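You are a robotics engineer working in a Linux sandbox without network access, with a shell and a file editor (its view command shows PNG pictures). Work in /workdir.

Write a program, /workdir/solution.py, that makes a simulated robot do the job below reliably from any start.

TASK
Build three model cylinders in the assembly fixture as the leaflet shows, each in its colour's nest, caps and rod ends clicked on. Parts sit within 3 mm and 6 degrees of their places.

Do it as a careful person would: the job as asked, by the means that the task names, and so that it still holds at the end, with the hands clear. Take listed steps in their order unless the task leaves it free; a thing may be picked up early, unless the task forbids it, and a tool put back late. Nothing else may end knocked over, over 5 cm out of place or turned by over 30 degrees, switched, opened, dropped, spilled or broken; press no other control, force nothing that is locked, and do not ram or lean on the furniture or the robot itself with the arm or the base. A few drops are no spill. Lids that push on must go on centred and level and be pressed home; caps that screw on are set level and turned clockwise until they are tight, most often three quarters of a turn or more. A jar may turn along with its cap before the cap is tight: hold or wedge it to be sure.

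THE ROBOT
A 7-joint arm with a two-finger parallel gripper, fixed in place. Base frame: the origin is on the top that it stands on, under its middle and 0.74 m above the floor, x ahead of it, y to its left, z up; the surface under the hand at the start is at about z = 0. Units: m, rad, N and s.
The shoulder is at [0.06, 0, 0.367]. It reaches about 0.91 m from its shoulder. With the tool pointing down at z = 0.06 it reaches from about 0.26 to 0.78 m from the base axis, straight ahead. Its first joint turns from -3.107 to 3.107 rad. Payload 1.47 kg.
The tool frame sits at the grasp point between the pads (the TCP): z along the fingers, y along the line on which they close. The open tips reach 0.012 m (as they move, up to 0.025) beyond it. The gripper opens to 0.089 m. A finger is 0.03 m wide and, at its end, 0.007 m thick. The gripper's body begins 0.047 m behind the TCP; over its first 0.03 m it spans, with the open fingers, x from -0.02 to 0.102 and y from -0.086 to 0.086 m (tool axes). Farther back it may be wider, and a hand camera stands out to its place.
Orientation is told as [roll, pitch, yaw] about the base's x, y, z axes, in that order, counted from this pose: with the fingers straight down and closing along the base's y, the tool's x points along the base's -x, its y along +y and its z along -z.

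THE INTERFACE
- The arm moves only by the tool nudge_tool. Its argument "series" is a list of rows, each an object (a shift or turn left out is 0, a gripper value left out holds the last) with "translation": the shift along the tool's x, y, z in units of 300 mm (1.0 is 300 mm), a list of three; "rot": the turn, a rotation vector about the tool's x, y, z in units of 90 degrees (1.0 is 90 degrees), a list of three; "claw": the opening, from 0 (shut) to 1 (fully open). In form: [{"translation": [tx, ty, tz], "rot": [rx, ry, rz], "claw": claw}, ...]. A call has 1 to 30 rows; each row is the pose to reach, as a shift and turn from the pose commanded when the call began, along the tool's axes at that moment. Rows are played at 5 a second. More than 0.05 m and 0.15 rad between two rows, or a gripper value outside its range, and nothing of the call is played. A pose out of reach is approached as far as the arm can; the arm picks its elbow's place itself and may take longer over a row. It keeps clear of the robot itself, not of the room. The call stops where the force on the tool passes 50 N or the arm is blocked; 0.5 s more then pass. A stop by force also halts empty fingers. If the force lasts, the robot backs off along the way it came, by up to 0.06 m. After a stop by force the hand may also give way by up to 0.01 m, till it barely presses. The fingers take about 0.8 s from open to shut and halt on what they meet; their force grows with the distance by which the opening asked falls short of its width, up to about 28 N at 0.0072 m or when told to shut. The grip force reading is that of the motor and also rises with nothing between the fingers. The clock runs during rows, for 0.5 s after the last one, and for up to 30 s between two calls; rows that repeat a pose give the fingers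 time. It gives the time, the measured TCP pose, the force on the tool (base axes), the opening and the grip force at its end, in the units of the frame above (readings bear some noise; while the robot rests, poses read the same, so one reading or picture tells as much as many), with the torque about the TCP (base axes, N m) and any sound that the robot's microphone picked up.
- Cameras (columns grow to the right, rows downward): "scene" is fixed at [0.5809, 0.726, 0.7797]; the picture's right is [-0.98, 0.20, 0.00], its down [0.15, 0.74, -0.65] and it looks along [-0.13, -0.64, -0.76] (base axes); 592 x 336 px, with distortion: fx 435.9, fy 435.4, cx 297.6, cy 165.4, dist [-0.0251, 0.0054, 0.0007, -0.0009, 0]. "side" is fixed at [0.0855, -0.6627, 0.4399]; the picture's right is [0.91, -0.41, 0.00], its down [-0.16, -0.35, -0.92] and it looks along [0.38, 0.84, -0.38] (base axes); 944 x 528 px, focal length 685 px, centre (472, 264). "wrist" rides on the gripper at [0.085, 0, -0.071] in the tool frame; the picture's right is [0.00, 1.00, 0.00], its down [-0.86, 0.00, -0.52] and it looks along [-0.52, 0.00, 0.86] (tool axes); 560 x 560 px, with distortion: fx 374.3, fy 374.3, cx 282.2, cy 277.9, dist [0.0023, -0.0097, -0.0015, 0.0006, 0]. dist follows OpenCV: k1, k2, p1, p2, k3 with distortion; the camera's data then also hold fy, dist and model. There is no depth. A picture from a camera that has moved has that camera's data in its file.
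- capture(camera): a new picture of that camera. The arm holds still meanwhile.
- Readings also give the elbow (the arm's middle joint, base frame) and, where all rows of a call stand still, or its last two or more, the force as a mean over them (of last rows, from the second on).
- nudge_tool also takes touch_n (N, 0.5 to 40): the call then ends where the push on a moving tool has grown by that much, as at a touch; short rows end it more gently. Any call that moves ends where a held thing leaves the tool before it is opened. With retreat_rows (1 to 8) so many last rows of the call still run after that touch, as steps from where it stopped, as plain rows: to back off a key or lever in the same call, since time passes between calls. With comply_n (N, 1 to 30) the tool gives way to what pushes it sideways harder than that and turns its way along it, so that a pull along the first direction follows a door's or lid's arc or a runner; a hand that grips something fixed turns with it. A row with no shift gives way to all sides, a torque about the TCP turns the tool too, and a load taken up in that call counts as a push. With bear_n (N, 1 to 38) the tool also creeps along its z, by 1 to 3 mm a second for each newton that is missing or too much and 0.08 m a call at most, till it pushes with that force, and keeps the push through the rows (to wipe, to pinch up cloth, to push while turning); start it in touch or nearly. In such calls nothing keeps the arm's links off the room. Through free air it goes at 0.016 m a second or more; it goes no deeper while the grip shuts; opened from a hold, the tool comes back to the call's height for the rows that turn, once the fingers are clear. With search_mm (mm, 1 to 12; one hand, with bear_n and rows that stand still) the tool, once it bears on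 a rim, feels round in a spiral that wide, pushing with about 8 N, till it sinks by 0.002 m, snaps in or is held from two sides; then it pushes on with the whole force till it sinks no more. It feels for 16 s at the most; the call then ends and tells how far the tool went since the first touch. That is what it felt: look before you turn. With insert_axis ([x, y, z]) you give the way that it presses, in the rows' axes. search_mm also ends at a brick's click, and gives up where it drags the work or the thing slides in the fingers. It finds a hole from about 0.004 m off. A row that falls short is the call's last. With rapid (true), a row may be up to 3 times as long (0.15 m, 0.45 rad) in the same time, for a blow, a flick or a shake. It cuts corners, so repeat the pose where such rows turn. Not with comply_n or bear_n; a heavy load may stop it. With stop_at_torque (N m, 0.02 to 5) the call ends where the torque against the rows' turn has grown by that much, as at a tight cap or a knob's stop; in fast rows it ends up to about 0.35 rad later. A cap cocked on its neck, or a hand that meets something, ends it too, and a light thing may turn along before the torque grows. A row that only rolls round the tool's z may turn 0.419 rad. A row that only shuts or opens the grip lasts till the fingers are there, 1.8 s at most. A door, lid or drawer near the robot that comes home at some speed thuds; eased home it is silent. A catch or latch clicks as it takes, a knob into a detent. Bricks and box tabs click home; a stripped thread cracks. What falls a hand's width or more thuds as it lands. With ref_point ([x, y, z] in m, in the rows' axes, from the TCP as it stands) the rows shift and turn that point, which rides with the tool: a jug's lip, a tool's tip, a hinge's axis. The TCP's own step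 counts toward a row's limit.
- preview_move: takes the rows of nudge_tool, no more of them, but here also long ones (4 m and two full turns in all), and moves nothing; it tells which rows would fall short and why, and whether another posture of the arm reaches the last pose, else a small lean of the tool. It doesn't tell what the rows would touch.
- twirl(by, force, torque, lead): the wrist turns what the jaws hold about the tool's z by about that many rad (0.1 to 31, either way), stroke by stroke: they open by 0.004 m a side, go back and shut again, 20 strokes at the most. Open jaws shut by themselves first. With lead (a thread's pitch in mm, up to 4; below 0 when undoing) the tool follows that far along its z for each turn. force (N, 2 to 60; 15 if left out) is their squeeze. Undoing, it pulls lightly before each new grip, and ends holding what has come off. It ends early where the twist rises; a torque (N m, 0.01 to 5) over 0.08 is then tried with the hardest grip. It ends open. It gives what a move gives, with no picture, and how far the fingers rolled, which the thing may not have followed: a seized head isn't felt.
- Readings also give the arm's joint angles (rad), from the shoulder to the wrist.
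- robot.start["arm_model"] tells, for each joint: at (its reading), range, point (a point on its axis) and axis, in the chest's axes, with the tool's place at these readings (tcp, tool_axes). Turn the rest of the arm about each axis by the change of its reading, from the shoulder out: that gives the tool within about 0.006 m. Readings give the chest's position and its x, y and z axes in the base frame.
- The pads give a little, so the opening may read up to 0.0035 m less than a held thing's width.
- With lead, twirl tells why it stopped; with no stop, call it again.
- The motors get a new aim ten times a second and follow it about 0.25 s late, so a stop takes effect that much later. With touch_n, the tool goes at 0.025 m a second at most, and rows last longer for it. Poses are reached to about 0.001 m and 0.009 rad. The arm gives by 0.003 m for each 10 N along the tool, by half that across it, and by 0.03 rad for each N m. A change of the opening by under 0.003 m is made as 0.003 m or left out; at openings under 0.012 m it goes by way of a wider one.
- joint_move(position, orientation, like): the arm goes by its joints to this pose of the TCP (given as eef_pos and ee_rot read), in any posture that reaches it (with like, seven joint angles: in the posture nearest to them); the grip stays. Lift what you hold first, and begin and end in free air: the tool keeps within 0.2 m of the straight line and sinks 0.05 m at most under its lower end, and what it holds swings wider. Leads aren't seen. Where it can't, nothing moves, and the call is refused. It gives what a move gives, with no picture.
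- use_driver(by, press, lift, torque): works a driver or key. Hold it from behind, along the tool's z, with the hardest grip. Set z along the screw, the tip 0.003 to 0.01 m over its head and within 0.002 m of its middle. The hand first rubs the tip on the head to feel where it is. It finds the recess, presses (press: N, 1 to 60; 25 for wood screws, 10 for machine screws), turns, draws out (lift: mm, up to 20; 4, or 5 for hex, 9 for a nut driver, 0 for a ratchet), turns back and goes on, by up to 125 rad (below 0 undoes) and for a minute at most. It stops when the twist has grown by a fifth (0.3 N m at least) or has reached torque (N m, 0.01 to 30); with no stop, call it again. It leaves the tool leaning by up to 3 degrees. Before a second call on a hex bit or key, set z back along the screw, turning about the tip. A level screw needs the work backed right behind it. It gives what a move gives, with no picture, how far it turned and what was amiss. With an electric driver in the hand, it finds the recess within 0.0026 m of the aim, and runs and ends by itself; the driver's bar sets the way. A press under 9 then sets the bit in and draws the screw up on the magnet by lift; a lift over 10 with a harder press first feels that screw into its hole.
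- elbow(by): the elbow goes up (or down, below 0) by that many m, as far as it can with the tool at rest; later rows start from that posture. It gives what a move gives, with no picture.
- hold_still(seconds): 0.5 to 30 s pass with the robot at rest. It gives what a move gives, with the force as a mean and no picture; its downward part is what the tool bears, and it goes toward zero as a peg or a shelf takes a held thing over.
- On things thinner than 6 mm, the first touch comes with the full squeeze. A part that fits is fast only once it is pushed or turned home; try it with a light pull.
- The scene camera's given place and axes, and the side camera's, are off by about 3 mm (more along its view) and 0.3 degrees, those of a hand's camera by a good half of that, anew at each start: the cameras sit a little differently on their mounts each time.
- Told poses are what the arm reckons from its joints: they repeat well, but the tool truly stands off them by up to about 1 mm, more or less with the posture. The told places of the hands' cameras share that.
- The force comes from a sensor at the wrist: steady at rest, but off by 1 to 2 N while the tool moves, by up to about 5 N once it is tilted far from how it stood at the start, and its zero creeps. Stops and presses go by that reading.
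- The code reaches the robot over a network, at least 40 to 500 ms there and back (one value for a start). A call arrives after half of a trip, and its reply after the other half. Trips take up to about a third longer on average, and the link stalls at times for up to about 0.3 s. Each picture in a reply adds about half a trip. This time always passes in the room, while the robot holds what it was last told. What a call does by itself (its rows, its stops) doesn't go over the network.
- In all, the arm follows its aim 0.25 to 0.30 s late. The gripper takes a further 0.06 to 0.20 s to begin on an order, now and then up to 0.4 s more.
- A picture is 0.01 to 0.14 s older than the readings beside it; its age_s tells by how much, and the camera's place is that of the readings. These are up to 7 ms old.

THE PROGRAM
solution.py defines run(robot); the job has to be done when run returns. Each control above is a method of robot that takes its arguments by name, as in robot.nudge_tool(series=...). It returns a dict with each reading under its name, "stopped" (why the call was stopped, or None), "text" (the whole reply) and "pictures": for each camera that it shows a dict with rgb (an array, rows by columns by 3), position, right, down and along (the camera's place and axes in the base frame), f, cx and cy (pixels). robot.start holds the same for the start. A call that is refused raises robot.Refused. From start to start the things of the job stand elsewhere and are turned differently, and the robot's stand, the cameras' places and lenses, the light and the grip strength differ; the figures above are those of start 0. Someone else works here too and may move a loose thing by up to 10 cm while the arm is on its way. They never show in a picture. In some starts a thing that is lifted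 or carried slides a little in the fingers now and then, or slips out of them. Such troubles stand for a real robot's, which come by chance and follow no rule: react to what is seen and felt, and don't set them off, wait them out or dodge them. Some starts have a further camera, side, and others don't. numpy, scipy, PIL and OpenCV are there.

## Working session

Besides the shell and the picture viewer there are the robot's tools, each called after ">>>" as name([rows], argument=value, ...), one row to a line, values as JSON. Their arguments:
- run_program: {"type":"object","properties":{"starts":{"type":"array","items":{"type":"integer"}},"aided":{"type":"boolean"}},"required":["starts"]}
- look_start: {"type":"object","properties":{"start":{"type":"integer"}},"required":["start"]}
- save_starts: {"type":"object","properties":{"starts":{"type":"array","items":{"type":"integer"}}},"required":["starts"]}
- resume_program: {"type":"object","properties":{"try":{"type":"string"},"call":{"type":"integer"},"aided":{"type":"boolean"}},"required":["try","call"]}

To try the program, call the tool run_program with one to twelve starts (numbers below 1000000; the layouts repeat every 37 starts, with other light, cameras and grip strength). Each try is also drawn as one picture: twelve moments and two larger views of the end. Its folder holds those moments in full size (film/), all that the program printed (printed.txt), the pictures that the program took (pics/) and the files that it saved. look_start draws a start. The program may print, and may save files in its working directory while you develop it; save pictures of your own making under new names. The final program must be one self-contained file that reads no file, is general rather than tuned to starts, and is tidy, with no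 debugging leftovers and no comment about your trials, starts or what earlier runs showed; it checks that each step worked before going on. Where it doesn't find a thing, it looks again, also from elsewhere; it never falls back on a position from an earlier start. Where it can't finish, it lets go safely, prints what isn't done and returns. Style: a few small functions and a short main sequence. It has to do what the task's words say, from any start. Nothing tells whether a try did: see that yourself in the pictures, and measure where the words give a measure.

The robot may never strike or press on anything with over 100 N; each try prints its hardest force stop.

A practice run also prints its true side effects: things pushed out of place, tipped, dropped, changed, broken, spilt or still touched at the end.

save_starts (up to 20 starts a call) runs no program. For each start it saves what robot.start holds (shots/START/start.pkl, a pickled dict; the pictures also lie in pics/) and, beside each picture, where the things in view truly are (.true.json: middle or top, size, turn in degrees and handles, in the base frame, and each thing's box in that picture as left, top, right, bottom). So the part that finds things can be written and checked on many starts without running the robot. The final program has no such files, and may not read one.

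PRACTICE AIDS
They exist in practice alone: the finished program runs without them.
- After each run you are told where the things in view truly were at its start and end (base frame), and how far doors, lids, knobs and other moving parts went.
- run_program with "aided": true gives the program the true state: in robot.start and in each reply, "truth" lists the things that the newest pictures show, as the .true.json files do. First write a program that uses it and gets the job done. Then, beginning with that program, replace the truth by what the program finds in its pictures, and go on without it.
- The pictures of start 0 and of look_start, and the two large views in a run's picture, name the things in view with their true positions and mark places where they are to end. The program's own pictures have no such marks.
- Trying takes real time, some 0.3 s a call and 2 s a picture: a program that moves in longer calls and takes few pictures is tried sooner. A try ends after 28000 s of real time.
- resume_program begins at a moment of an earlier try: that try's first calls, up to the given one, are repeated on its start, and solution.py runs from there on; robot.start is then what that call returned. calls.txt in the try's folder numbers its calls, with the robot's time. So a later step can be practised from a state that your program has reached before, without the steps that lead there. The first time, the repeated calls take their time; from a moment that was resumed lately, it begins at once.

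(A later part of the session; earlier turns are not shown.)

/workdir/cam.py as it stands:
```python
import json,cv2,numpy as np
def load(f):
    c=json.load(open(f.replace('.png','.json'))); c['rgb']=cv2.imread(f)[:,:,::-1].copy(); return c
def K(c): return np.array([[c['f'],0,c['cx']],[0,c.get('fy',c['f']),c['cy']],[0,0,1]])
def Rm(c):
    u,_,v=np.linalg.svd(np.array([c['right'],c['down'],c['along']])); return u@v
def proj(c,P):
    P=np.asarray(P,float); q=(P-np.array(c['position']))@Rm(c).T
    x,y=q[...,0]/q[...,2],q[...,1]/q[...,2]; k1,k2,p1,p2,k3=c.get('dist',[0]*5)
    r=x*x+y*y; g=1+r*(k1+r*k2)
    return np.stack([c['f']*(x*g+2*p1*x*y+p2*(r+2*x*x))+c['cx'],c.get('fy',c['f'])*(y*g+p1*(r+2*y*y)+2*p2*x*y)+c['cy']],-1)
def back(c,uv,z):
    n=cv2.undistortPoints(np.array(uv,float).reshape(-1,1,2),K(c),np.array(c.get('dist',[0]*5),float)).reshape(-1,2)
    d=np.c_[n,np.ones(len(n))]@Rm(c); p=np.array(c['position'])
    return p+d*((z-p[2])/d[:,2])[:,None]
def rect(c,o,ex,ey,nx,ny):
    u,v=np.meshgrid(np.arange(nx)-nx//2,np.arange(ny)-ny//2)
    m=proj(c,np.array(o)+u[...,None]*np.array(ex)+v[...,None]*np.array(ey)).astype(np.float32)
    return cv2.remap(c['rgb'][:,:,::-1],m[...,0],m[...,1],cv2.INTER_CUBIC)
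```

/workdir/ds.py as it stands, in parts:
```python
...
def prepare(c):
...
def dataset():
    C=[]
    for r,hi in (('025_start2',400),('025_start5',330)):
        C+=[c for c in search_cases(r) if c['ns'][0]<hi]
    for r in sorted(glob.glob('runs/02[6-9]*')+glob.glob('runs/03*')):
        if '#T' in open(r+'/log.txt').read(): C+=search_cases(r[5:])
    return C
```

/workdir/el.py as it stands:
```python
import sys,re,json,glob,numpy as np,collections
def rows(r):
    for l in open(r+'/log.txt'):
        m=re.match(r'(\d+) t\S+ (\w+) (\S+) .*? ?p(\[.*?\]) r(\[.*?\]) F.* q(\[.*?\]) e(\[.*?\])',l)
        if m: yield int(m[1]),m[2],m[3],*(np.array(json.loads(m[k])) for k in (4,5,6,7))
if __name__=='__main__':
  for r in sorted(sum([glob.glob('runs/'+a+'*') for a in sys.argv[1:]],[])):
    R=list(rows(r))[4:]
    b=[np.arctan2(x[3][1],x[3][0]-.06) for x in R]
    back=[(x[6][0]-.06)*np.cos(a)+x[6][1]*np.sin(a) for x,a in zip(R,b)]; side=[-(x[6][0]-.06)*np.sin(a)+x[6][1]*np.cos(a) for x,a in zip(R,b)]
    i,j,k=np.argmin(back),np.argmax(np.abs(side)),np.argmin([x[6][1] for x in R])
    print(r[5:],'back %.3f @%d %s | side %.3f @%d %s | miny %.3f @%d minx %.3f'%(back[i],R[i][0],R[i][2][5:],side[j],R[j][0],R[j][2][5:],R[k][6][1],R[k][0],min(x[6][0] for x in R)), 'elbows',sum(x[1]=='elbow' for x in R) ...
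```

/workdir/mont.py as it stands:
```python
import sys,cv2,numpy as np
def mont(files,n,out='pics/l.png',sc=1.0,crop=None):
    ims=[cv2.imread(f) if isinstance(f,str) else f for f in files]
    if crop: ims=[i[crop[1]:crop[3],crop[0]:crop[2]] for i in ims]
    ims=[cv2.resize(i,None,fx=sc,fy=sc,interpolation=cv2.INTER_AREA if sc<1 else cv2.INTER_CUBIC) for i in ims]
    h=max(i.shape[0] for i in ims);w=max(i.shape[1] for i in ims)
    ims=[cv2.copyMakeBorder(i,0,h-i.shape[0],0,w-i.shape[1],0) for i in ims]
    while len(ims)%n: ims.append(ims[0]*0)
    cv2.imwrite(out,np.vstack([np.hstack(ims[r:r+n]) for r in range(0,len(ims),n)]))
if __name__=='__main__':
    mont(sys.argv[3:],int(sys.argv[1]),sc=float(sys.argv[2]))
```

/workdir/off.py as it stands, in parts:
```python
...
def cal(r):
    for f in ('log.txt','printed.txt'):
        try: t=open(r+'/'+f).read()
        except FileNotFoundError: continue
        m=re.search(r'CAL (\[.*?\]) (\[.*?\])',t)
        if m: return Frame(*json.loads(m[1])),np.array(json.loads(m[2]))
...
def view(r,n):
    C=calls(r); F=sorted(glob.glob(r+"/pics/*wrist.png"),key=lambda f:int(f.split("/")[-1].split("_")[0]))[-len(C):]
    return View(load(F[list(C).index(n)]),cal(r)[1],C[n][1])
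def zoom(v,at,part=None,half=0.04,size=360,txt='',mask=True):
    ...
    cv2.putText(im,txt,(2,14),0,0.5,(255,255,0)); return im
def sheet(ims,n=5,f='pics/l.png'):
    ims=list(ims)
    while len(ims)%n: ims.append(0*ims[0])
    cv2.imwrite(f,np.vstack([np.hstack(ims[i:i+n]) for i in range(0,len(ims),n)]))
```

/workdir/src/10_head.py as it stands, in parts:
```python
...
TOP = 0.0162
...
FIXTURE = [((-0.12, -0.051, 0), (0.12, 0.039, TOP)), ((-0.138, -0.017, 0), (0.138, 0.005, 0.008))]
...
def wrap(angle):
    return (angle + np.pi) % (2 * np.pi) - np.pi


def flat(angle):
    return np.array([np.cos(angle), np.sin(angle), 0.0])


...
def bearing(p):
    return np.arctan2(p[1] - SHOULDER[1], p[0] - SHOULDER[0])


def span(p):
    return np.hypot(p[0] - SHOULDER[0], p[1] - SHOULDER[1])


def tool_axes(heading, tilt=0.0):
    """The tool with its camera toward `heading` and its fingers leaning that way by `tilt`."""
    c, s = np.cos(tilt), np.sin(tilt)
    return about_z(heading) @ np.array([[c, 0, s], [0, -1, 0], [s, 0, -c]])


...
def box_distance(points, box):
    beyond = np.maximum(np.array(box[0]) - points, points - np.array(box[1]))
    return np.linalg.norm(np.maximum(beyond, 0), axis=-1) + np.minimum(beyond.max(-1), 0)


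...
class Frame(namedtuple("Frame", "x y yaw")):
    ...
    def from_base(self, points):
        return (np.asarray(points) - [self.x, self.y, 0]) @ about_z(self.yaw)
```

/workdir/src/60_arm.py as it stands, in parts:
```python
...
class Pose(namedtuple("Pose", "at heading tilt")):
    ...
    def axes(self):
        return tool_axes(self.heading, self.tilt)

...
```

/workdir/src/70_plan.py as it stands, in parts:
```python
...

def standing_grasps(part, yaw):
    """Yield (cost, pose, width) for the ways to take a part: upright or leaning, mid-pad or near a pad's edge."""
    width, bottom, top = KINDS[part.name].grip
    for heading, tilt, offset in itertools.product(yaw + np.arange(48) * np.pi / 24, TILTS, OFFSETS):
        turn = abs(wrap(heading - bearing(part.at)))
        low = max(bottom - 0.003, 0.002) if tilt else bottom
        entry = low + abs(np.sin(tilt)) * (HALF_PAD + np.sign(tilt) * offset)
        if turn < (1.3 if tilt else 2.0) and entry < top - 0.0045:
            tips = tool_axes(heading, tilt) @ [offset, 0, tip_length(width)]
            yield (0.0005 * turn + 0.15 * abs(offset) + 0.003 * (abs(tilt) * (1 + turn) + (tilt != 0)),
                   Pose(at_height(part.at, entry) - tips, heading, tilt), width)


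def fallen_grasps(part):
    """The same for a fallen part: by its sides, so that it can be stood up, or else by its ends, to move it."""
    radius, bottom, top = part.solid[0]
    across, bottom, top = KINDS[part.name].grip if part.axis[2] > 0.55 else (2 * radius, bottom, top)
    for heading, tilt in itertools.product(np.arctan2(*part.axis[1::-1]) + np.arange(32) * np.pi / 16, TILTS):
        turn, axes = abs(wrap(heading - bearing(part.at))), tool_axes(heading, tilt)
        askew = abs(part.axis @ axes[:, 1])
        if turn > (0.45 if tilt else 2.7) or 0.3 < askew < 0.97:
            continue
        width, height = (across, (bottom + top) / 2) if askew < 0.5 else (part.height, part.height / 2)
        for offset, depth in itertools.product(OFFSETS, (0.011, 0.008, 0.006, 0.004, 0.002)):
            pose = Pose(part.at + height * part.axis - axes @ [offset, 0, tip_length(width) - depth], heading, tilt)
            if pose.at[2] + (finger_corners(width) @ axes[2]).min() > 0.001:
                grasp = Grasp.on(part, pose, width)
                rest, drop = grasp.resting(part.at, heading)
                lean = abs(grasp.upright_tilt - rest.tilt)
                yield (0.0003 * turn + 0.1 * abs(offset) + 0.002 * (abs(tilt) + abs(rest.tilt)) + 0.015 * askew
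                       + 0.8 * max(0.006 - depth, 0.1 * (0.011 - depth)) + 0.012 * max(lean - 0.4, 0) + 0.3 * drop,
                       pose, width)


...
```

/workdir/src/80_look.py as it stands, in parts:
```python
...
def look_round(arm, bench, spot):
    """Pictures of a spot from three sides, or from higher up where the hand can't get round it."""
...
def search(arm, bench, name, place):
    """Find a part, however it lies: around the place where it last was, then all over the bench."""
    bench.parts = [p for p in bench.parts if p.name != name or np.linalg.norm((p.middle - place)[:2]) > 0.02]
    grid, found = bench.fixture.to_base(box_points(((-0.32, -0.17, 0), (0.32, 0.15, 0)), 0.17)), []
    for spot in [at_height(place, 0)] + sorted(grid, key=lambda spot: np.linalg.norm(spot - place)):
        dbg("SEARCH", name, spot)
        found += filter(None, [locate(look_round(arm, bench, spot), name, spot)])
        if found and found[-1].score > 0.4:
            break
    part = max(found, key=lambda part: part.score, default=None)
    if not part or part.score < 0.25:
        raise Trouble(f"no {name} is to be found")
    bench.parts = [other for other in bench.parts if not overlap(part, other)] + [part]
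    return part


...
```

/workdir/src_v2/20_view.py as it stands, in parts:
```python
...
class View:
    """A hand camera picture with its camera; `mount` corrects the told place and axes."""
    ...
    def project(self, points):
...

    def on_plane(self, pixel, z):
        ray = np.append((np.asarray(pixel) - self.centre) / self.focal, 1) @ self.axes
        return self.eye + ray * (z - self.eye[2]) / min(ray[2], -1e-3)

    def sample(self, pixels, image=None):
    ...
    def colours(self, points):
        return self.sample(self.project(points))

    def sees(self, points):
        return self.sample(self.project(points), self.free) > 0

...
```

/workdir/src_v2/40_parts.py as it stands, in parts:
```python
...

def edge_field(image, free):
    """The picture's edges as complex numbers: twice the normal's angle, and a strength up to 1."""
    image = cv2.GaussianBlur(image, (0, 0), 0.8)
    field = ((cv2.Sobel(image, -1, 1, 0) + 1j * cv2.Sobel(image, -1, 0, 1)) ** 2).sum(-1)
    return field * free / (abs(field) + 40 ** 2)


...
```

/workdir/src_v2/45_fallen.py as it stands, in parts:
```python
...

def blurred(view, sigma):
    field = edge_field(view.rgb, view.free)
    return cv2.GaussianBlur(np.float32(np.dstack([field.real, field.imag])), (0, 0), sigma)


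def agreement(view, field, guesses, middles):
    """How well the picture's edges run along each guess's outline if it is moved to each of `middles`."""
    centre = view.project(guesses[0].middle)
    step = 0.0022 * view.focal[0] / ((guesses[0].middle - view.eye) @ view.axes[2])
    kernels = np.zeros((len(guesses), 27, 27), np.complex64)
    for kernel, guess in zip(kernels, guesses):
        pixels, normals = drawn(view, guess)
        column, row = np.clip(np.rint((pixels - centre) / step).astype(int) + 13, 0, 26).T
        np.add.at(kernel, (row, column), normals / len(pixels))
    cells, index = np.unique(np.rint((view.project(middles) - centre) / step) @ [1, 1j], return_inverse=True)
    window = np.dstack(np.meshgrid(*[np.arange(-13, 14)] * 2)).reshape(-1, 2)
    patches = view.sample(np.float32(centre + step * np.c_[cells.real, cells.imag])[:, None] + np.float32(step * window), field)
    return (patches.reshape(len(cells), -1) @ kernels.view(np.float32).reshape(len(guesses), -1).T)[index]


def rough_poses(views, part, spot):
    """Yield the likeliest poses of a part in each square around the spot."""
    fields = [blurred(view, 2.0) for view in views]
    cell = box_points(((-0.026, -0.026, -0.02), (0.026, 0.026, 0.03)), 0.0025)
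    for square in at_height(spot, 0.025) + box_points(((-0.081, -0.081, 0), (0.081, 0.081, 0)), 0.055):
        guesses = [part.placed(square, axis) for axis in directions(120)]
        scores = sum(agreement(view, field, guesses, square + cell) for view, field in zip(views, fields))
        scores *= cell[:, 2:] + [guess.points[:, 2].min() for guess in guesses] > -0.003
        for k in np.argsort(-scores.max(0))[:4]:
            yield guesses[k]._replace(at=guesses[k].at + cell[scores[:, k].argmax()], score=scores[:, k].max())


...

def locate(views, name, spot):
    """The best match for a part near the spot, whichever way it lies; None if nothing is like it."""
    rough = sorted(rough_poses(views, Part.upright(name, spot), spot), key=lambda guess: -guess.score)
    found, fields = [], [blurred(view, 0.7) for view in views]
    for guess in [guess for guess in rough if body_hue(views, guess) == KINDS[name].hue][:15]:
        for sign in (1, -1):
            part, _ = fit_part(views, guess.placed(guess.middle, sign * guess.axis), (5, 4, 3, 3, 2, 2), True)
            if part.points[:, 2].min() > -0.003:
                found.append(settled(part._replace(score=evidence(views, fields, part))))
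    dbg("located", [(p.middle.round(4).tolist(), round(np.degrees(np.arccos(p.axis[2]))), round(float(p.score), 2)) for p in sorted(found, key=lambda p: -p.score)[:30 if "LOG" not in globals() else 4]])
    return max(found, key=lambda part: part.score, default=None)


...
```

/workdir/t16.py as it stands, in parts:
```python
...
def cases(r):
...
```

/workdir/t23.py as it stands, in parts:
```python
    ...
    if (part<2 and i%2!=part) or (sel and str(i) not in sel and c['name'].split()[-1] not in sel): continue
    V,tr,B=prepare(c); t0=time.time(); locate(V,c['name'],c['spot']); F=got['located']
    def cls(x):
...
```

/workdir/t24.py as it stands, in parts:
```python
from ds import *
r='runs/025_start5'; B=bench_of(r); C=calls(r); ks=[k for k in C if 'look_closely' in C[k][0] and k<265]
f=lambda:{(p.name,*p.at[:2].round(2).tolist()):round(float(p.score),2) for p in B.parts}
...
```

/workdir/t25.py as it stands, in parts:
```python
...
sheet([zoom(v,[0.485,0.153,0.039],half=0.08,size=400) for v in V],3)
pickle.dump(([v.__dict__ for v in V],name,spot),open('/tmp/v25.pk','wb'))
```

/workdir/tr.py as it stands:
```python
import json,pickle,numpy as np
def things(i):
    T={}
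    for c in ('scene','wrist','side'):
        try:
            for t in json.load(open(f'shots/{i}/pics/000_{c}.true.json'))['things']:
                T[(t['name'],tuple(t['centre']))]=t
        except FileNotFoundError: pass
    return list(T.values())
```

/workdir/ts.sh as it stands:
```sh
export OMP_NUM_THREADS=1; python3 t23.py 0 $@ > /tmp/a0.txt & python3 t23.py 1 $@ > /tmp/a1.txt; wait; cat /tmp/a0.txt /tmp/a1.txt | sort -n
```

```bash
cd /workdir; export OMP_NUM_THREADS=1; cat > t28.py <<'E'
from el import *
from off import wrap,bearing,span,flat,Rotation,tool_axes
for n,c,who,p,rot,q,e in rows('runs/'+sys.argv[1]):
    A=Rotation.from_euler('xyz',rot).as_matrix()@tool_axes(np.pi); h=np.arctan2(A[0,1],-A[1,1]); t=np.arctan2(A[2,0],-A[2,2]); b=bearing(p); e=e-[.06,0,0]
    print(n,c,'span %.3f b %.2f z %.3f turn %.2f tilt %.2f | out %.3f side %.3f'%(span(p),b,p[2],wrap(h-b),t,e@flat(b),e@flat(b+np.pi/2)),q[[2,4,5,6]].round(2))
E
python3 t28.py 026_start10; grep -c True runs/026_start10/log.txt; grep joint_ runs/026_start10/calls.txt | head -3; grep -m3 ' joint ' runs/026_start10/log.txt | cut -c1-60,200-500
```

```text
1 nudge span 0.410 b -0.00 z 0.361 turn 2.17 tilt 0.00 | out -0.013 side -0.023 [-0.33 -0.08  1.19 -2.1 ]
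2 joint span 0.410 b -0.00 z 0.360 turn -0.00 tilt -0.00 | out -0.012 side -0.003 [-0.04 -0.01  1.18  0.01]
3 nudge span 0.356 b 0.00 z 0.245 turn 0.95 tilt 0.00 | out -0.026 side -0.012 [-0.15 -0.05  0.84 -0.91]
4 nudge span 0.300 b -0.00 z 0.130 turn 1.90 tilt 0.00 | out 0.021 side -0.010 [-0.3  -0.08  0.38 -1.85]
5 nudge span 0.288 b 0.21 z 0.130 turn 0.58 tilt 0.00 | out 0.011 side -0.002 [-0.04 -0.01  0.39 -0.58]
6 nudge span 0.289 b 0.42 z 0.130 turn -0.73 tilt 0.00 | out 0.011 side 0.010 [0.23 0.08 0.39 0.67]
7 nudge span 0.300 b 0.60 z 0.130 turn -1.90 tilt 0.00 | out 0.022 side 0.016 [0.47 0.13 0.39 1.81]
8 nudge span 0.254 b 0.46 z 0.162 turn -0.90 tilt 0.00 | out -0.072 side 0.020 [0.19 0.15 0.57 0.8 ]
9 nudge span 0.272 b 0.30 z 0.190 turn 0.00 tilt -0.00 | out -0.079 side -0.006 [-0.05 -0.03  0.68  0.02]
10 nudge span 0.211 b -0.50 z 0.201 turn 0.00 tilt -0.30 | out -0.081 side -0.046 [-0.34 -0.17  1.07  0.15]
11 nudge span 0.211 b 0.90 z 0.200 turn 0.00 tilt -0.30 | out -0.079 side 0.032 [ 0.24  0.11  1.07 -0.1 ]
12 nudge span 0.600 b 0.50 z 0.130 turn -0.00 tilt 0.00 | out 0.225 side -0.009 [ 0.07 -0.06  0.8   0.04]
13 nudge span 0.600 b 0.50 z 0.131 turn 1.36 tilt 0.00 | out 0.225 side -0.047 [ 0.34 -0.3   0.82 -1.18]
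14 nudge span 0.600 b 0.50 z 0.131 turn 2.60 tilt -0.00 | out 0.225 side -0.081 [ 0.57 -0.52  0.88 -2.29]
15 joint span 0.601 b 0.50 z 0.131 turn 2.60 tilt -0.00 | out 0.224 side -0.014 [ 0.1  -0.09  0.79 -2.54]
16 nudge span 0.601 b 0.50 z 0.131 turn 1.36 tilt 0.00 | out 0.226 side 0.019 [-0.14  0.12  0.8  -1.44]
17 nudge span 0.600 b 0.50 z 0.131 turn 0.12 tilt -0.00 | out 0.226 side 0.052 [-0.37  0.34  0.83 -0.33]
18 joint span 0.601 b 0.50 z 0.131 turn 0.12 tilt -0.00 | out 0.226 side -0.005 [ 0.04 -0.03  0.8  -0.1 ]
19 nudge span 0.700 b 0.20 z 0.150 turn -0.00 tilt 0.85 | out 0.248 side -0.002 [ 0.03  0.05 -0.41 -0.06]
20 nudge span 0.370 b 0.07 z 0.133 turn -0.04 tilt 0.16 | out 0.063 side 0.003 [-0.22  0.01  0.2   0.03]
21 nudge span 0.300 b -0.00 z 0.130 turn -0.87 tilt -0.00 | out 0.022 side -0.005 [-0.17 -0.04  0.39  0.9 ]
22 nudge span 0.300 b -0.00 z 0.130 turn -2.00 tilt -0.00 | out 0.022 side -0.001 [-0.04 -0.01  0.39  2.  ]
23 nudge span 0.301 b -0.00 z 0.130 turn -0.77 tilt -0.00 | out 0.022 side -0.005 [-0.15 -0.04  0.4   0.79]
24 nudge span 0.301 b -0.00 z 0.130 turn 0.46 tilt -0.00 | out 0.023 side -0.008 [-0.26 -0.07  0.39 -0.41]
25 nudge span 0.170 b -0.00 z 0.140 turn 1.20 tilt -0.45 | out -0.061 side -0.027 [-0.04 -0.47  0.85 -0.48]
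26 nudge span 0.168 b 0.16 z 0.140 turn -0.07 tilt -0.45 | out -0.020 side -0.009 [-0.13 -0.01  0.92  0.06]
27 nudge span 0.170 b 0.30 z 0.140 turn -1.20 tilt -0.45 | out -0.070 side 0.002 [-0.21  0.34  0.83  0.57]
28 nudge span 0.449 b 0.30 z 0.130 turn -0.96 tilt 0.45 | out 0.126 side -0.001 [ 0.13 -1.1   0.47  2.03]
29 nudge span 0.450 b 0.30 z 0.131 turn 0.23 tilt 0.45 | out 0.142 side -0.058 [ 0.22 -2.16 -0.16  1.69]
30 joint span 0.450 b 0.30 z 0.130 turn 0.23 tilt 0.45 | out 0.124 side -0.045 [ 0.33 -0.4  -0.21  0.  ]
31 nudge span 0.450 b 0.30 z 0.131 turn 1.30 tilt 0.45 | out 0.082 side -0.229 [ 1.19 -0.71  0.56 -1.04]
32 joint span 0.450 b 0.30 z 0.130 turn 1.30 tilt 0.45 | out 0.128 side -0.067 [ 0.53  0.58  0.52 -1.98]
33 nudge span 0.300 b 0.30 z 0.130 turn 0.45 tilt 0.85 | out -0.137 side -0.246 [ 1.01 -2.7   0.21  0.81]
34 elbow span 0.300 b 0.30 z 0.130 turn 0.45 tilt 0.85 | out -0.093 side -0.243 [ 1.15 -3.03  0.15  1.4 ]
35 nudge span 0.300 b 0.30 z 0.131 turn 0.45 tilt -0.35 | out 0.197 side 0.070 [-0.43 -3.01 -0.9   2.64]
36 joint span 0.300 b 0.30 z 0.130 turn 0.45 tilt -0.35 | out 0.078 side 0.015 [-0.31 -0.14  0.82 -0.27]
37 nudge span 0.300 b 0.30 z 0.130 turn -0.45 tilt -0.60 | out 0.133 side 0.018 [-0.42  0.32  1.13  0.08]
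38 nudge span 0.500 b 0.00 z 0.130 turn -0.00 tilt 0.00 | out 0.164 side 0.052 [-0.44  0.32  0.63 -0.22]
39 joint span 0.500 b 0.00 z 0.130 turn -0.00 tilt 0.00 | out 0.165 side 0.001 [-0.    0.    0.61  0.  ]
14
2 6.2 s joint_move
15 39.0 s joint_move
18 45.9 s joint_move
2 t6.2 joint unwind<_run<run {'position': [0.47, 0.0, 0.36],14] F[-0.2, -0.3, -0.1] w0.0889 g0.1 q[0.049, -0.218, -0.044, 2.176, -0.012, 1.185, 0.012] e[0.0481, -0.0029, 0.6639] 
15 t39.0 joint straighten<_run<run {'position': [0.58664972202385372484602, 0.777, 0.0, 1.642, 0.0, 0.876, -2.6003985241619745]} p[0.5871, 0.288, 0.1308] r[0.002, -0.004, -0.04] F[-0.2, 0.0, 0.0] w0.0889 g0.1 q[0.412, 0.682, 0.103, 1.667, -0.093, 0.792, -2.543] e[0.2639, 0.0949, 0.561] 
18 t45.9 joint straighten<_run<run {'position': [0.58677790000137814782094, 0.723, 0.0, 1.651, 0.0, 0.834, -0.12370842014209327]} p[0.587, 0.2881, 0.1313] r[-0.002, -0.003, -2.518] F[0.1, -0.1, -0.2] w0.0889 g0.1 q[0.468, 0.684, 0.038, 1.658, -0.033, 0.805, -0.103] e[0.2611, 0.1039, 0.5611] 
```

```bash
cd /workdir; grep -h '^## plan' runs/01[459]*/log.txt runs/023*/log.txt runs/025*/log.txt | python3 -c "
import sys,re,collections
seen=set()
for l in sys.stdin:
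    m=re.search(r'plan ([a-z ]+) \[(\S+), (\S+), \S+\] \S+ \(array\(.*?\), (?:np.float64\()?(-?[0-9.]+)\)?, (-?[0-9.]+)\) (\S+)',l)
    if m and (float(m[5])!=0 or 'ODD' in l):
        k=(m[1],round(float(m[2]),2),round(float(m[3]),2))
        if k not in seen: seen.add(k); print(k,'turn',m[4],'tilt',m[5],m[6],'ODD' if 'ODD' in l else '', l.split()[-2] if 'ODD' in l else '')
"; sed -n 1,60p t21.py
```

```text
('spring', 0.76, 0.18) turn 0.0 tilt 0.25 0.0012  
('spring', 0.75, 0.18) turn 0.0 tilt 0.25 0.0012  
('rod end', 0.15, -0.12) turn 0.92 tilt -0.45 0.0002  
('rod end', 0.19, -0.03) turn -0.01 tilt -0.3 0.0011  
('rod end', 0.15, 0.01) turn -0.12 tilt -0.6 -0.0006  
('black housing', 0.65, 0.45) turn -0.01 tilt 0.25 0.0012  
('spring', 0.83, 0.06) turn 0.05 tilt 0.45 -0.0009  
('rod end', 0.17, 0.07) turn -0.56 tilt -0.3 0.0008  
('black housing', 0.75, 0.39) turn 0.01 tilt 0.45 0.0006  
('large piston', 0.84, 0.29) turn 0.04 tilt 0.65 0.0  
('small piston', 0.76, 0.33) turn -0.05 tilt 0.45 0.0006  
('small piston', 0.87, 0.22) turn -0.01 tilt 0.65 0.0  
('black housing', 0.74, 0.38) turn 0.01 tilt 0.45 0.0006  
('black housing', 0.73, 0.38) turn 0.01 tilt 0.45 0.0006  
('large piston', 0.84, 0.28) turn 0.04 tilt 0.65 0.0  
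('cap', 0.2, -0.03) turn -0.03 tilt -0.3 0.0003  
('rod end', 0.17, 0.17) turn -1.03 tilt -0.3 0.0006  
('black housing', 0.67, 0.39) turn -0.04 tilt 0.25 0.0012  
('spring', 0.73, 0.3) turn -0.03 tilt 0.25 0.0012  
('black housing', 0.75, 0.29) turn -0.0 tilt 0.25 0.0012  
('large piston', 0.2, 0.07) turn 0.05 tilt -0.3 0.0011  
('rod end', 0.85, 0.14) turn -0.05 tilt 0.65 -0.0007  
('red housing', 0.41, 0.13) turn 0.9 tilt 0.65 0.0 ODD -0.9606
('large piston', 0.55, 0.26) turn 1.14 tilt -0.3 -0.0073 ODD 1.5456
('large piston', 0.4, 0.13) turn 1.24 tilt 0 0.0034 ODD -0.645
('spring', 0.51, 0.22) turn -2.13 tilt 0 -0.0074 ODD 1.4123
('red housing', 0.49, 0.24) turn -0.0 tilt 0 0.0048 ODD -0.0079
('black housing', 0.51, 0.17) turn 0.22 tilt 0 0.0049 ODD -0.0113
('black housing', 0.5, 0.17) turn 0.22 tilt 0 0.0049 ODD -0.0113
('large piston', 0.5, 0.25) turn 0.03 tilt 0 0.0049 ODD -0.0031
('small piston', 0.73, 0.3) turn -0.03 tilt 0.25 0.0012  
from t18 import *
class A:
    pose=Pose(np.array([0.45,0.1,0.2]),0.2,0.0)
    def reaches(s,*p): return True
B=bench_of('runs/020_start10'); B.parts=[]
spot=np.array([0.5,-0.08,0]); print(span(spot),bearing(spot))
for name,z,lean in (('rod end',0.009,90),('spring',0.008,90),('red housing',0.02,90),('small piston',0.0087,100),('large piston',0.0108,105),('rod end',0.0085,180),('cap',0.0055,180),('cap',0.02,90),('red housing',0.0125,180)):
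    for az in (0,1.5,3.0):
        ax=flat(bearing(spot)+az)*np.sin(np.radians(lean))+UP*np.cos(np.radians(lean))
        p=Part.upright(name,spot).placed(at_height(spot,z),ax); t0=time.time(); g=plan_grasp(A(),B,p)
        if not g: print(name,az,None); continue
        rest,drop=g.resting(spot,0)
        print(name,lean,az,'turn %.2f tilt %.2f w %.3f'%(wrap(g.pose.heading-bearing(spot)),g.pose.tilt,g.width),'foot',(g.part.at*1000).round(1),'tip %.1f'%(1000*tip_length(g.width)),'rest %.2f lean %.2f drop %.1f'%(rest.tilt,g.upright_tilt-rest.tilt,drop*1000),'%.1fs'%(time.time()-t0), 'clr %.3f'%clearance(B.obstacles()[:1],rest,[g.width]))
```

```bash
cd /workdir; export OMP_NUM_THREADS=1; cat > ed.py <<'E'
def sub(f,a,b,n=1):
    f='src/'+f if f[0].isdigit() else f
    s=open(f).read(); assert s.count(a)>=1,(f,a); open(f,'w').write(s.replace(a,b) if n==0 else s.replace(a,b,n))
def cut(f,a,b,new=''):
    f='src/'+f if f[0].isdigit() else f
    s=open(f).read(); i=s.index(a); j=s.index(b,i) if b else len(s); open(f,'w').write(s[:i]+new+s[j:])
E
bash ts.sh > /tmp/before.txt; python3 - <<'E'
from ed import *
f='70_plan.py'
sub(f,'def standing_grasps(','''def most_turn(part, tilt):
    """How far a leaning hand may turn from straight outward: the folded arm would swing its elbow out."""
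    return 0.35 if tilt > 0 and span(part.at) < 0.68 else 1.3


def standing_grasps(''')
sub(f,'(1.3 if tilt else 2.0)','(most_turn(part, tilt) if tilt else 2.0)')
sub(f,'(0.45 if tilt else 2.7)','(most_turn(part, tilt) if tilt else 2.7)')
sub(f,'0.003 * (abs(tilt) * (1 + turn) + (tilt != 0))','0.003 * (abs(tilt) * (1 + 2 * turn) + (tilt != 0))')
sub(f,'0.002 * (abs(tilt) + abs(rest.tilt))','0.002 * (abs(tilt) * (1 + turn) + abs(rest.tilt))')
sub('20_view.py','''        ray = np.append((np.asarray(pixel) - self.centre) / self.focal, 1) @ self.axes
        return self.eye + ray * (z - self.eye[2]) / min(ray[2], -1e-3)
''','''        pixels, aim = np.asarray(pixels, float), np.asarray(pixels, float)
        for _ in range(2):
            ray = (aim - self.centre) / self.focal @ self.axes[:2] + self.axes[2]
            aim = aim + pixels - self.project(self.eye + ray)
        return self.eye + ray * (z - self.eye[2]) / np.minimum(ray[..., 2:], -1e-3)
''')
sub('20_view.py','def on_plane(self, pixel, z)','def on_plane(self, pixels, z)')
f='45_fallen.py'
cut(f,'def blurred','def agreement','''def raised_edges(view, views, fixture):
    """A picture's edge field without what is flat on the bench or the fixture: other pictures show that alike."""
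    field, pixels = edge_field(view.rgb, view.free), np.dstack(np.meshgrid(*map(np.arange, view.free.shape[::-1])))
    top = view.on_plane(pixels, TOP)
    on_top = box_distance(fixture.from_base(top), FIXTURE[0]) < 0.002
    ground = np.where(on_top[..., None], top, view.on_plane(pixels, 0.0))
    echo = np.max([(field * edge_field(other.colours(ground), other.sees(ground)).conj()).real
                   for other in views if other is not view], 0)
    field *= np.clip(1 - cv2.dilate(echo, np.ones((3, 3))) / 0.3, 0, 1)
    return np.float32(np.dstack([field.real, field.imag]))


''')
sub(f,'def rough_poses(views, part, spot):','def rough_poses(views, fields, part, spot):')
sub(f,'fields = [blurred(view, 2.0) for view in views]','fields = [cv2.GaussianBlur(field, (0, 0), 2.0) for field in fields]')
sub(f,'def locate(views, name, spot):','def locate(views, fixture, name, spot):')
sub(f,'''    rough = sorted(rough_poses(views, Part''','''    found, fields = [], [cv2.GaussianBlur(raised_edges(view, views, fixture), (0, 0), 0.7) for view in views]
    rough = sorted(rough_poses(views, fields, Part''')
sub(f,'''    found, fields = [], [blurred(view, 0.7) for view in views]
''','')
sub('80_look.py','locate(look_round(arm, bench, spot), name, spot)','locate(look_round(arm, bench, spot), bench.fixture, name, spot)')
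sub('t23.py',"locate(V,c['name']","locate(V,B.fixture,c['name']")
E
cat > t26.py <<'E'
from off import *
import pickle,off,time
D,name,spot=pickle.load(open('/tmp/v25.pk','rb'))
V=[]
for d in D:
    v=View.__new__(View); v.__dict__.update(d); V.append(v)
fr=cal('runs/025_start5')[0]
t0=time.time(); F=[raised_edges(v,V,fr) for v in V]; print(time.time()-t0)
g=lambda f:cv2.resize(np.uint8(255*f),None,fx=0.75,fy=0.75,interpolation=cv2.INTER_AREA)
cv2.imwrite('pics/l.png',np.vstack([np.hstack([g(abs(edge_field(v.rgb,v.free))) for v in V]),np.hstack([g(np.linalg.norm(f,axis=2)) for f in F])]))
p=locate(V,fr,name,spot); print(p.middle,p.score)
E
python3 t26.py; cat /tmp/before.txt
```

```text
1.910447597503662
[0.58221973 0.18608095 0.02298836] 0.21055824427637282
 0 52 41 red housing    [(20, 90)] OK 0.60 near 0.33 FP 0.00 
 1 52 70 red housing    [(13, 0)] OK 0.78 near 0.72 FP 0.00 
 2 52 97 black housing  [(13, 0)] OK 0.59 near 0.54 FP 0.28 
 3 52 124 silver housing [(13, 0)] OK 0.61 near 0.59 FP 0.31 
 4 52 157 large piston   [(11, 105)] OK 0.57 near 0.00 FP 0.28 
 5 52 176 large piston   [(24, 0)] OK 0.58 near 0.00 FP 0.26 
 6 52 219 large piston   [(28, 37)] OK 0.45 near 0.00 FP 0.29 
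 7 52 237 large piston   [(24, 0)] OK 0.61 near 0.05 FP 0.15 
 8 52 266 spring         [(6, 0)] OK 0.39 near 0.34 FP 0.00 
 9 52 272 spring         [(6, 0)] OK 0.00 near 0.00 FP 0.23 BAD
10 52 278 spring         [(6, 0)] OK 0.42 near 0.00 FP 0.23 
11 52 297 spring         [(22, 0)] OK 0.36 near 0.00 FP 0.37 BAD
12 52 303 spring         [(22, 0)] OK 0.33 near 0.29 FP 0.37 BAD
13 52 309 spring         [(22, 0)] OK 0.30 near 0.00 FP 0.27 
14 52 315 spring         [] OK 0.00 near 0.00 FP 0.25 
15 52 321 spring         [] OK 0.00 near 0.00 FP 0.28 
16 52 328 spring         [] OK 0.00 near 0.00 FP 0.29 
17 52 335 spring         [] OK 0.00 near 0.00 FP 0.32 
18 52 341 spring         [] OK 0.00 near 0.00 FP 0.33 
19 52 347 spring         [] OK 0.00 near 0.00 FP 0.04 
20 52 356 spring         [] OK 0.00 near 0.00 FP 0.27 
21 52 362 spring         [] OK 0.00 near 0.00 FP 0.21 
22 52 368 spring         [] OK 0.00 near 0.00 FP 0.31 
23 52 374 spring         [] OK 0.00 near 0.00 FP 0.04 
24 52 380 spring         [] OK 0.00 near 0.00 FP 0.15 
25 52 386 spring         [] OK 0.00 near 0.00 FP 0.21 
26 52 394 spring         [] OK 0.00 near 0.00 FP 0.21 
27 55 45 red housing    [(29, 0)] OK 0.77 near 0.71 FP 0.00 
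28 55 63 red housing    [(13, 0)] OK 0.78 near 0.72 FP 0.00 
29 55 92 black housing  [(13, 0)] OK 0.65 near 0.60 FP 0.00 
30 55 111 black housing  [(29, 0)] OK 0.64 near 0.60 FP 0.27 
31 55 128 black housing  [(13, 0)] OK 0.67 near 0.64 FP 0.00 
32 55 154 silver housing [(13, 0)] OK 0.68 near 0.63 FP 0.24 
33 55 184 large piston   [(40, 0)] OK 0.60 near 0.00 FP 0.34 
34 55 201 large piston   [(24, 0)] OK 0.52 near 0.21 FP 0.20 
35 55 219 small piston   [] OK 0.00 near 0.00 FP 0.25 
36 55 225 small piston   [] OK 0.00 near 0.00 FP 0.22 
37 55 232 small piston   [] OK 0.00 near 0.00 FP 0.21 
38 55 238 small piston   [] OK 0.00 near 0.00 FP 0.21 
39 55 245 small piston   [] OK 0.00 near 0.00 FP 0.21 
40 55 264 small piston   [(39, 36)] OK 0.40 near 0.10 FP 0.21 
41 55 270 small piston   [(39, 36)] OK 0.41 near 0.20 FP 0.21 
42 55 277 small piston   [(39, 36)] OK 0.00 near 0.00 FP 0.21 BAD
43 55 283 small piston   [] OK 0.00 near 0.00 FP 0.23 
44 55 289 small piston   [] OK 0.00 near 0.00 FP 0.22 
45 55 296 small piston   [] OK 0.00 near 0.00 FP 0.26 
46 55 302 small piston   [] OK 0.00 near 0.00 FP 0.13 
47 55 308 small piston   [] OK 0.00 near 0.00 FP 0.20 
48 55 314 small piston   [] OK 0.00 near 0.00 FP 0.14 
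49 55 320 small piston   [] OK 0.00 near 0.00 FP 0.15 
50 55 327 small piston   [] OK 0.00 near 0.00 FP 0.28 
```

View /workdir/pics/l.png

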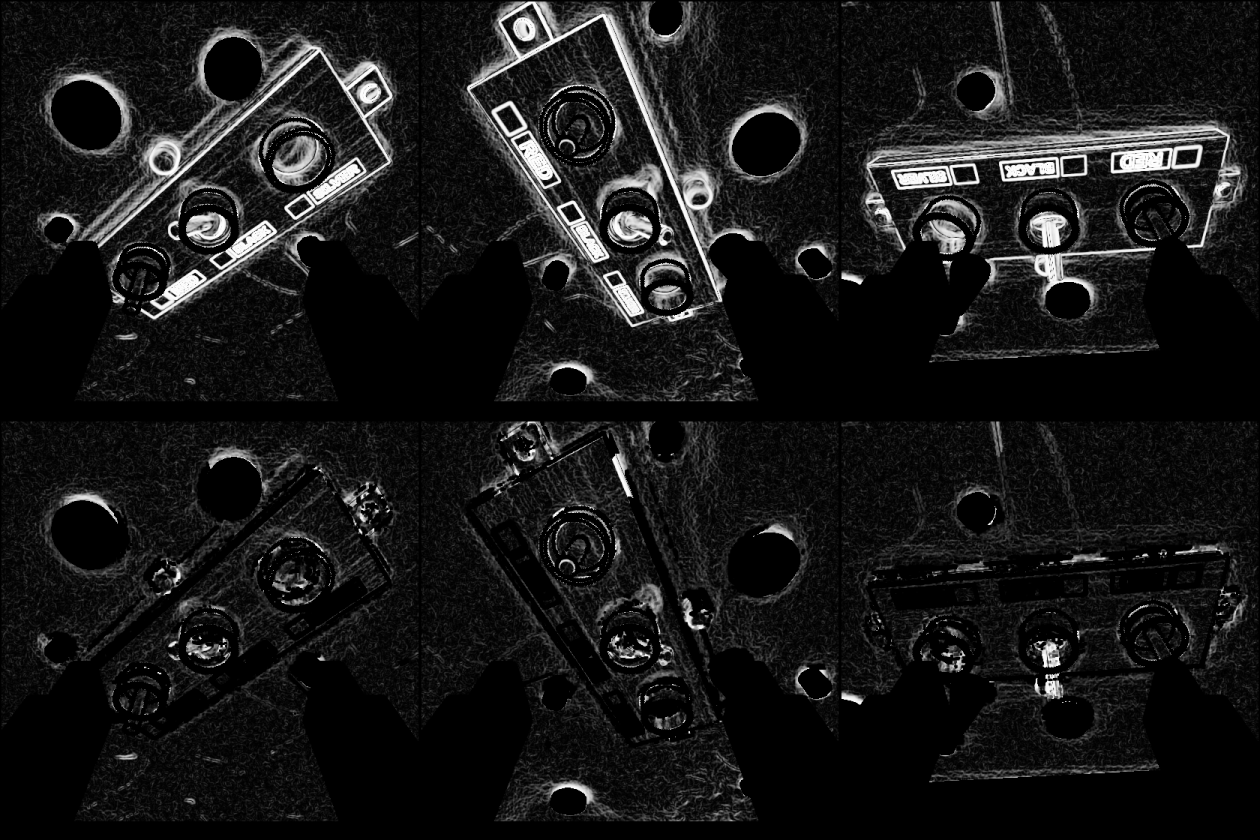

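```bash
cd /workdir; export OMP_NUM_THREADS=1; python3 - <<'E'
from ed import *
f='45_fallen.py'
cut(f,'    echo = np.max(','    return np.float32','''    own, *others = (gradients(image, 1.5) for image in [view.rgb] + [v.colours(ground) for v in views if v is not view])
    alike = np.max([2 * (own * other.conj()).real.sum(-1) / (abs(own) ** 2 + abs(other) ** 2 + 9).sum(-1)
                    for other in others], 0)
    field *= np.clip((0.8 - alike) / 0.3, 0, 1)
''')
f='40_parts.py'
cut(f,'def edge_field','    return field * free','''def gradients(image, blur):
    image = cv2.GaussianBlur(image, (0, 0), blur)
    return cv2.Sobel(image, -1, 1, 0) + 1j * cv2.Sobel(image, -1, 0, 1)


def edge_field(image, free):
    """The picture's edges as complex numbers: twice the normal's angle, and a strength up to 1."""
    field = (gradients(image, 0.8) ** 2).sum(-1)
''')
E
sed -i 's/np.vstack(\[np.hstack(\[g(abs(edge_field(v.rgb,v.free))) for v in V\]),/np.vstack([/' t26.py; python3 t26.py; bash ts.sh > /tmp/after.txt; paste <(cut -c1-80 /tmp/before.txt) <(sed 's/.*OK/OK/' /tmp/after.txt)
```

```text
1.6880133152008057
[0.4599885  0.14710117 0.04471424] 0.1356874966901054
 0 52 41 red housing    [(20, 90)] OK 0.60 near 0.33 FP 0.00 	OK 0.55 near 0.27 FP 0.05 
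 1 52 70 red housing    [(13, 0)] OK 0.78 near 0.72 FP 0.00 	OK 0.68 near 0.59 FP 0.00 
 2 52 97 black housing  [(13, 0)] OK 0.59 near 0.54 FP 0.28 	OK 0.43 near 0.38 FP 0.21 
 3 52 124 silver housing [(13, 0)] OK 0.61 near 0.59 FP 0.31 	OK 0.49 near 0.46 FP 0.11 
 4 52 157 large piston   [(11, 105)] OK 0.57 near 0.00 FP 0.28 	OK 0.45 near 0.00 FP 0.22 
 5 52 176 large piston   [(24, 0)] OK 0.58 near 0.00 FP 0.26 	OK 0.26 near 0.00 FP 0.12 
 6 52 219 large piston   [(28, 37)] OK 0.45 near 0.00 FP 0.29 	OK 0.35 near 0.14 FP 0.19 
 7 52 237 large piston   [(24, 0)] OK 0.61 near 0.05 FP 0.15 	OK 0.36 near 0.07 FP 0.27 
 8 52 266 spring         [(6, 0)] OK 0.39 near 0.34 FP 0.00 	OK 0.30 near 0.26 FP 0.00 
 9 52 272 spring         [(6, 0)] OK 0.00 near 0.00 FP 0.23 BAD	OK 0.28 near 0.00 FP 0.11 
10 52 278 spring         [(6, 0)] OK 0.42 near 0.00 FP 0.23 	OK 0.34 near 0.00 FP 0.30 
11 52 297 spring         [(22, 0)] OK 0.36 near 0.00 FP 0.37 BAD	OK 0.30 near 0.00 FP 0.22 
12 52 303 spring         [(22, 0)] OK 0.33 near 0.29 FP 0.37 BAD	OK 0.28 near 0.00 FP 0.26 
13 52 309 spring         [(22, 0)] OK 0.30 near 0.00 FP 0.27 	OK 0.22 near 0.13 FP 0.21 
14 52 315 spring         [] OK 0.00 near 0.00 FP 0.25 	OK 0.00 near 0.00 FP 0.21 
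15 52 321 spring         [] OK 0.00 near 0.00 FP 0.28 	OK 0.00 near 0.00 FP 0.27 
16 52 328 spring         [] OK 0.00 near 0.00 FP 0.29 	OK 0.00 near 0.00 FP 0.11 
17 52 335 spring         [] OK 0.00 near 0.00 FP 0.32 	OK 0.00 near 0.00 FP 0.14 
18 52 341 spring         [] OK 0.00 near 0.00 FP 0.33 	OK 0.00 near 0.00 FP 0.18 
19 52 347 spring         [] OK 0.00 near 0.00 FP 0.04 	OK 0.00 near 0.00 FP 0.02 
20 52 356 spring         [] OK 0.00 near 0.00 FP 0.27 	OK 0.00 near 0.00 FP 0.31 
21 52 362 spring         [] OK 0.00 near 0.00 FP 0.21 	OK 0.00 near 0.00 FP 0.12 
22 52 368 spring         [] OK 0.00 near 0.00 FP 0.31 	OK 0.00 near 0.00 FP 0.24 
23 52 374 spring         [] OK 0.00 near 0.00 FP 0.04 	OK 0.00 near 0.00 FP 0.02 
24 52 380 spring         [] OK 0.00 near 0.00 FP 0.15 	OK 0.00 near 0.00 FP 0.36 
25 52 386 spring         [] OK 0.00 near 0.00 FP 0.21 	OK 0.00 near 0.00 FP 0.14 
26 52 394 spring         [] OK 0.00 near 0.00 FP 0.21 	OK 0.00 near 0.00 FP 0.18 
27 55 45 red housing    [(29, 0)] OK 0.77 near 0.71 FP 0.00 	OK 0.70 near 0.62 FP 0.00 
28 55 63 red housing    [(13, 0)] OK 0.78 near 0.72 FP 0.00 	OK 0.69 near 0.59 FP 0.00 
29 55 92 black housing  [(13, 0)] OK 0.65 near 0.60 FP 0.00 	OK 0.51 near 0.42 FP 0.00 
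30 55 111 black housing  [(29, 0)] OK 0.64 near 0.60 FP 0.27 	OK 0.49 near 0.41 FP 0.24 
31 55 128 black housing  [(13, 0)] OK 0.67 near 0.64 FP 0.00 	OK 0.51 near 0.43 FP 0.00 
32 55 154 silver housing [(13, 0)] OK 0.68 near 0.63 FP 0.24 	OK 0.58 near 0.50 FP 0.17 
33 55 184 large piston   [(40, 0)] OK 0.60 near 0.00 FP 0.34 	OK 0.45 near 0.00 FP 0.19 
34 55 201 large piston   [(24, 0)] OK 0.52 near 0.21 FP 0.20 	OK 0.00 near 0.00 FP 0.19 BAD
35 55 219 small piston   [] OK 0.00 near 0.00 FP 0.25 	OK 0.00 near 0.00 FP 0.15 
36 55 225 small piston   [] OK 0.00 near 0.00 FP 0.22 	OK 0.00 near 0.00 FP 0.16 
37 55 232 small piston   [] OK 0.00 near 0.00 FP 0.21 	OK 0.00 near 0.00 FP 0.10 
38 55 238 small piston   [] OK 0.00 near 0.00 FP 0.21 	OK 0.00 near 0.00 FP 0.14 
39 55 245 small piston   [] OK 0.00 near 0.00 FP 0.21 	OK 0.00 near 0.00 FP 0.14 
40 55 264 small piston   [(39, 36)] OK 0.40 near 0.10 FP 0.21 	OK 0.35 near 0.09 FP 0.13 
41 55 270 small piston   [(39, 36)] OK 0.41 near 0.20 FP 0.21 	OK 0.38 near 0.13 FP 0.13 
42 55 277 small piston   [(39, 36)] OK 0.00 near 0.00 FP 0.21 BAD	OK 0.00 near 0.00 FP 0.12 BAD
43 55 283 small piston   [] OK 0.00 near 0.00 FP 0.23 	OK 0.00 near 0.00 FP 0.20 
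44 55 289 small piston   [] OK 0.00 near 0.00 FP 0.22 	OK 0.00 near 0.00 FP 0.16 
45 55 296 small piston   [] OK 0.00 near 0.00 FP 0.26 	OK 0.00 near 0.00 FP 0.14 
46 55 302 small piston   [] OK 0.00 near 0.00 FP 0.13 	OK 0.00 near 0.00 FP 0.22 
47 55 308 small piston   [] OK 0.00 near 0.00 FP 0.20 	OK 0.00 near 0.00 FP 0.19 
48 55 314 small piston   [] OK 0.00 near 0.00 FP 0.14 	OK 0.00 near 0.00 FP 0.10 
49 55 320 small piston   [] OK 0.00 near 0.00 FP 0.15 	OK 0.00 near 0.00 FP 0.13 
50 55 327 small piston   [] OK 0.00 near 0.00 FP 0.28 	OK 0.00 near 0.00 FP 0.15 
```

View /workdir/pics/l.png

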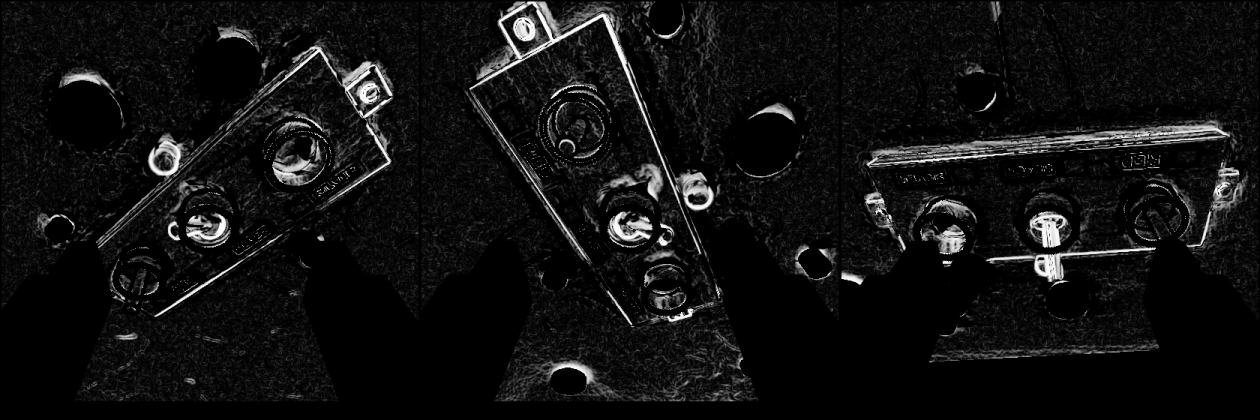

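```bash
cd /workdir; export OMP_NUM_THREADS=1; cp src_v2/45_fallen.py src_v2/40_parts.py src_v2/20_view.py src/; python3 - <<'E'
from ed import *
sub('80_look.py','locate(look_round(arm, bench, spot), bench.fixture, name, spot)','locate(look_round(arm, bench, spot), name, spot)')
sub('t23.py',"locate(V,B.fixture,c['name']","locate(V,c['name']")
E
cat t16.py | head -30; cat > t29.py <<'E'
from ds import *
C=dataset(); ims=[]
for i in (8,11,12,24):
    c=C[i]; V,tr,B=prepare(c); p=locate(V,'spring',c['spot'])
    at=tr[0][0] if tr and i!=12 else p.middle
    ims+=[zoom(v,at,half=0.018,size=200,txt=f'{i}',mask=False) for v in V]
r='runs/020_start10'
for name,here,ns,T in cases(r):
    if name=='spring':
        tr=sorted([(t[1],t[2]) for t in T if name in t[0]],key=lambda t:np.linalg.norm(np.array(t[0])-here))[0]; print(tr,ns)
        ims+=[zoom(view(r,n),tr[0],half=0.018,size=200,txt=f'{tr[1]}',mask=False) for n in ns[:3]]
sheet(ims,6)
E
python3 t29.py
```

```text
from off import *
import sys
def cases(r):
    L=open(r+'/log.txt').read().split('\n'); out=[]
    for i,l in enumerate(L):
        m=re.match(r'## DROPPED ([a-z ]+) (\[.*\])',l)
        if m:
            ns=[];T=None
            for x in L[i+1:]:
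                if re.match(r'\d+ capture',x): 
                    if len(ns)==4: break
                    ns.append(int(x.split()[0]))
                if x.startswith('#T'): T=json.loads(x[3:])
            out.append((m[1],np.array(json.loads(m[2])),ns,T))
    return out
if __name__=='__main__':
    r='runs/'+sys.argv[1]; ims=[]
    for name,here,ns,T in cases(r):
        v=view(r,ns[0]); ims.append(zoom(v,at_height(here,0.02),half=0.1,size=380,txt=name,mask=False))
        print(name,here,[(t[1],t[2]) for t in T or [] if name in t[0]])
    while len(ims)%5: ims.append(0*ims[0])
    cv2.imwrite('pics/l.png',np.vstack([np.hstack(ims[i:i+5]) for i in range(0,len(ims),5)]))
([0.585, 0.152, 0.022], 0) [11, 13, 15, 17]
([0.564, 0.092, 0.006], 0) [28, 30, 32, 34]
([0.452, 0.06, 0.039], 20) [45, 47, 49, 51]
```

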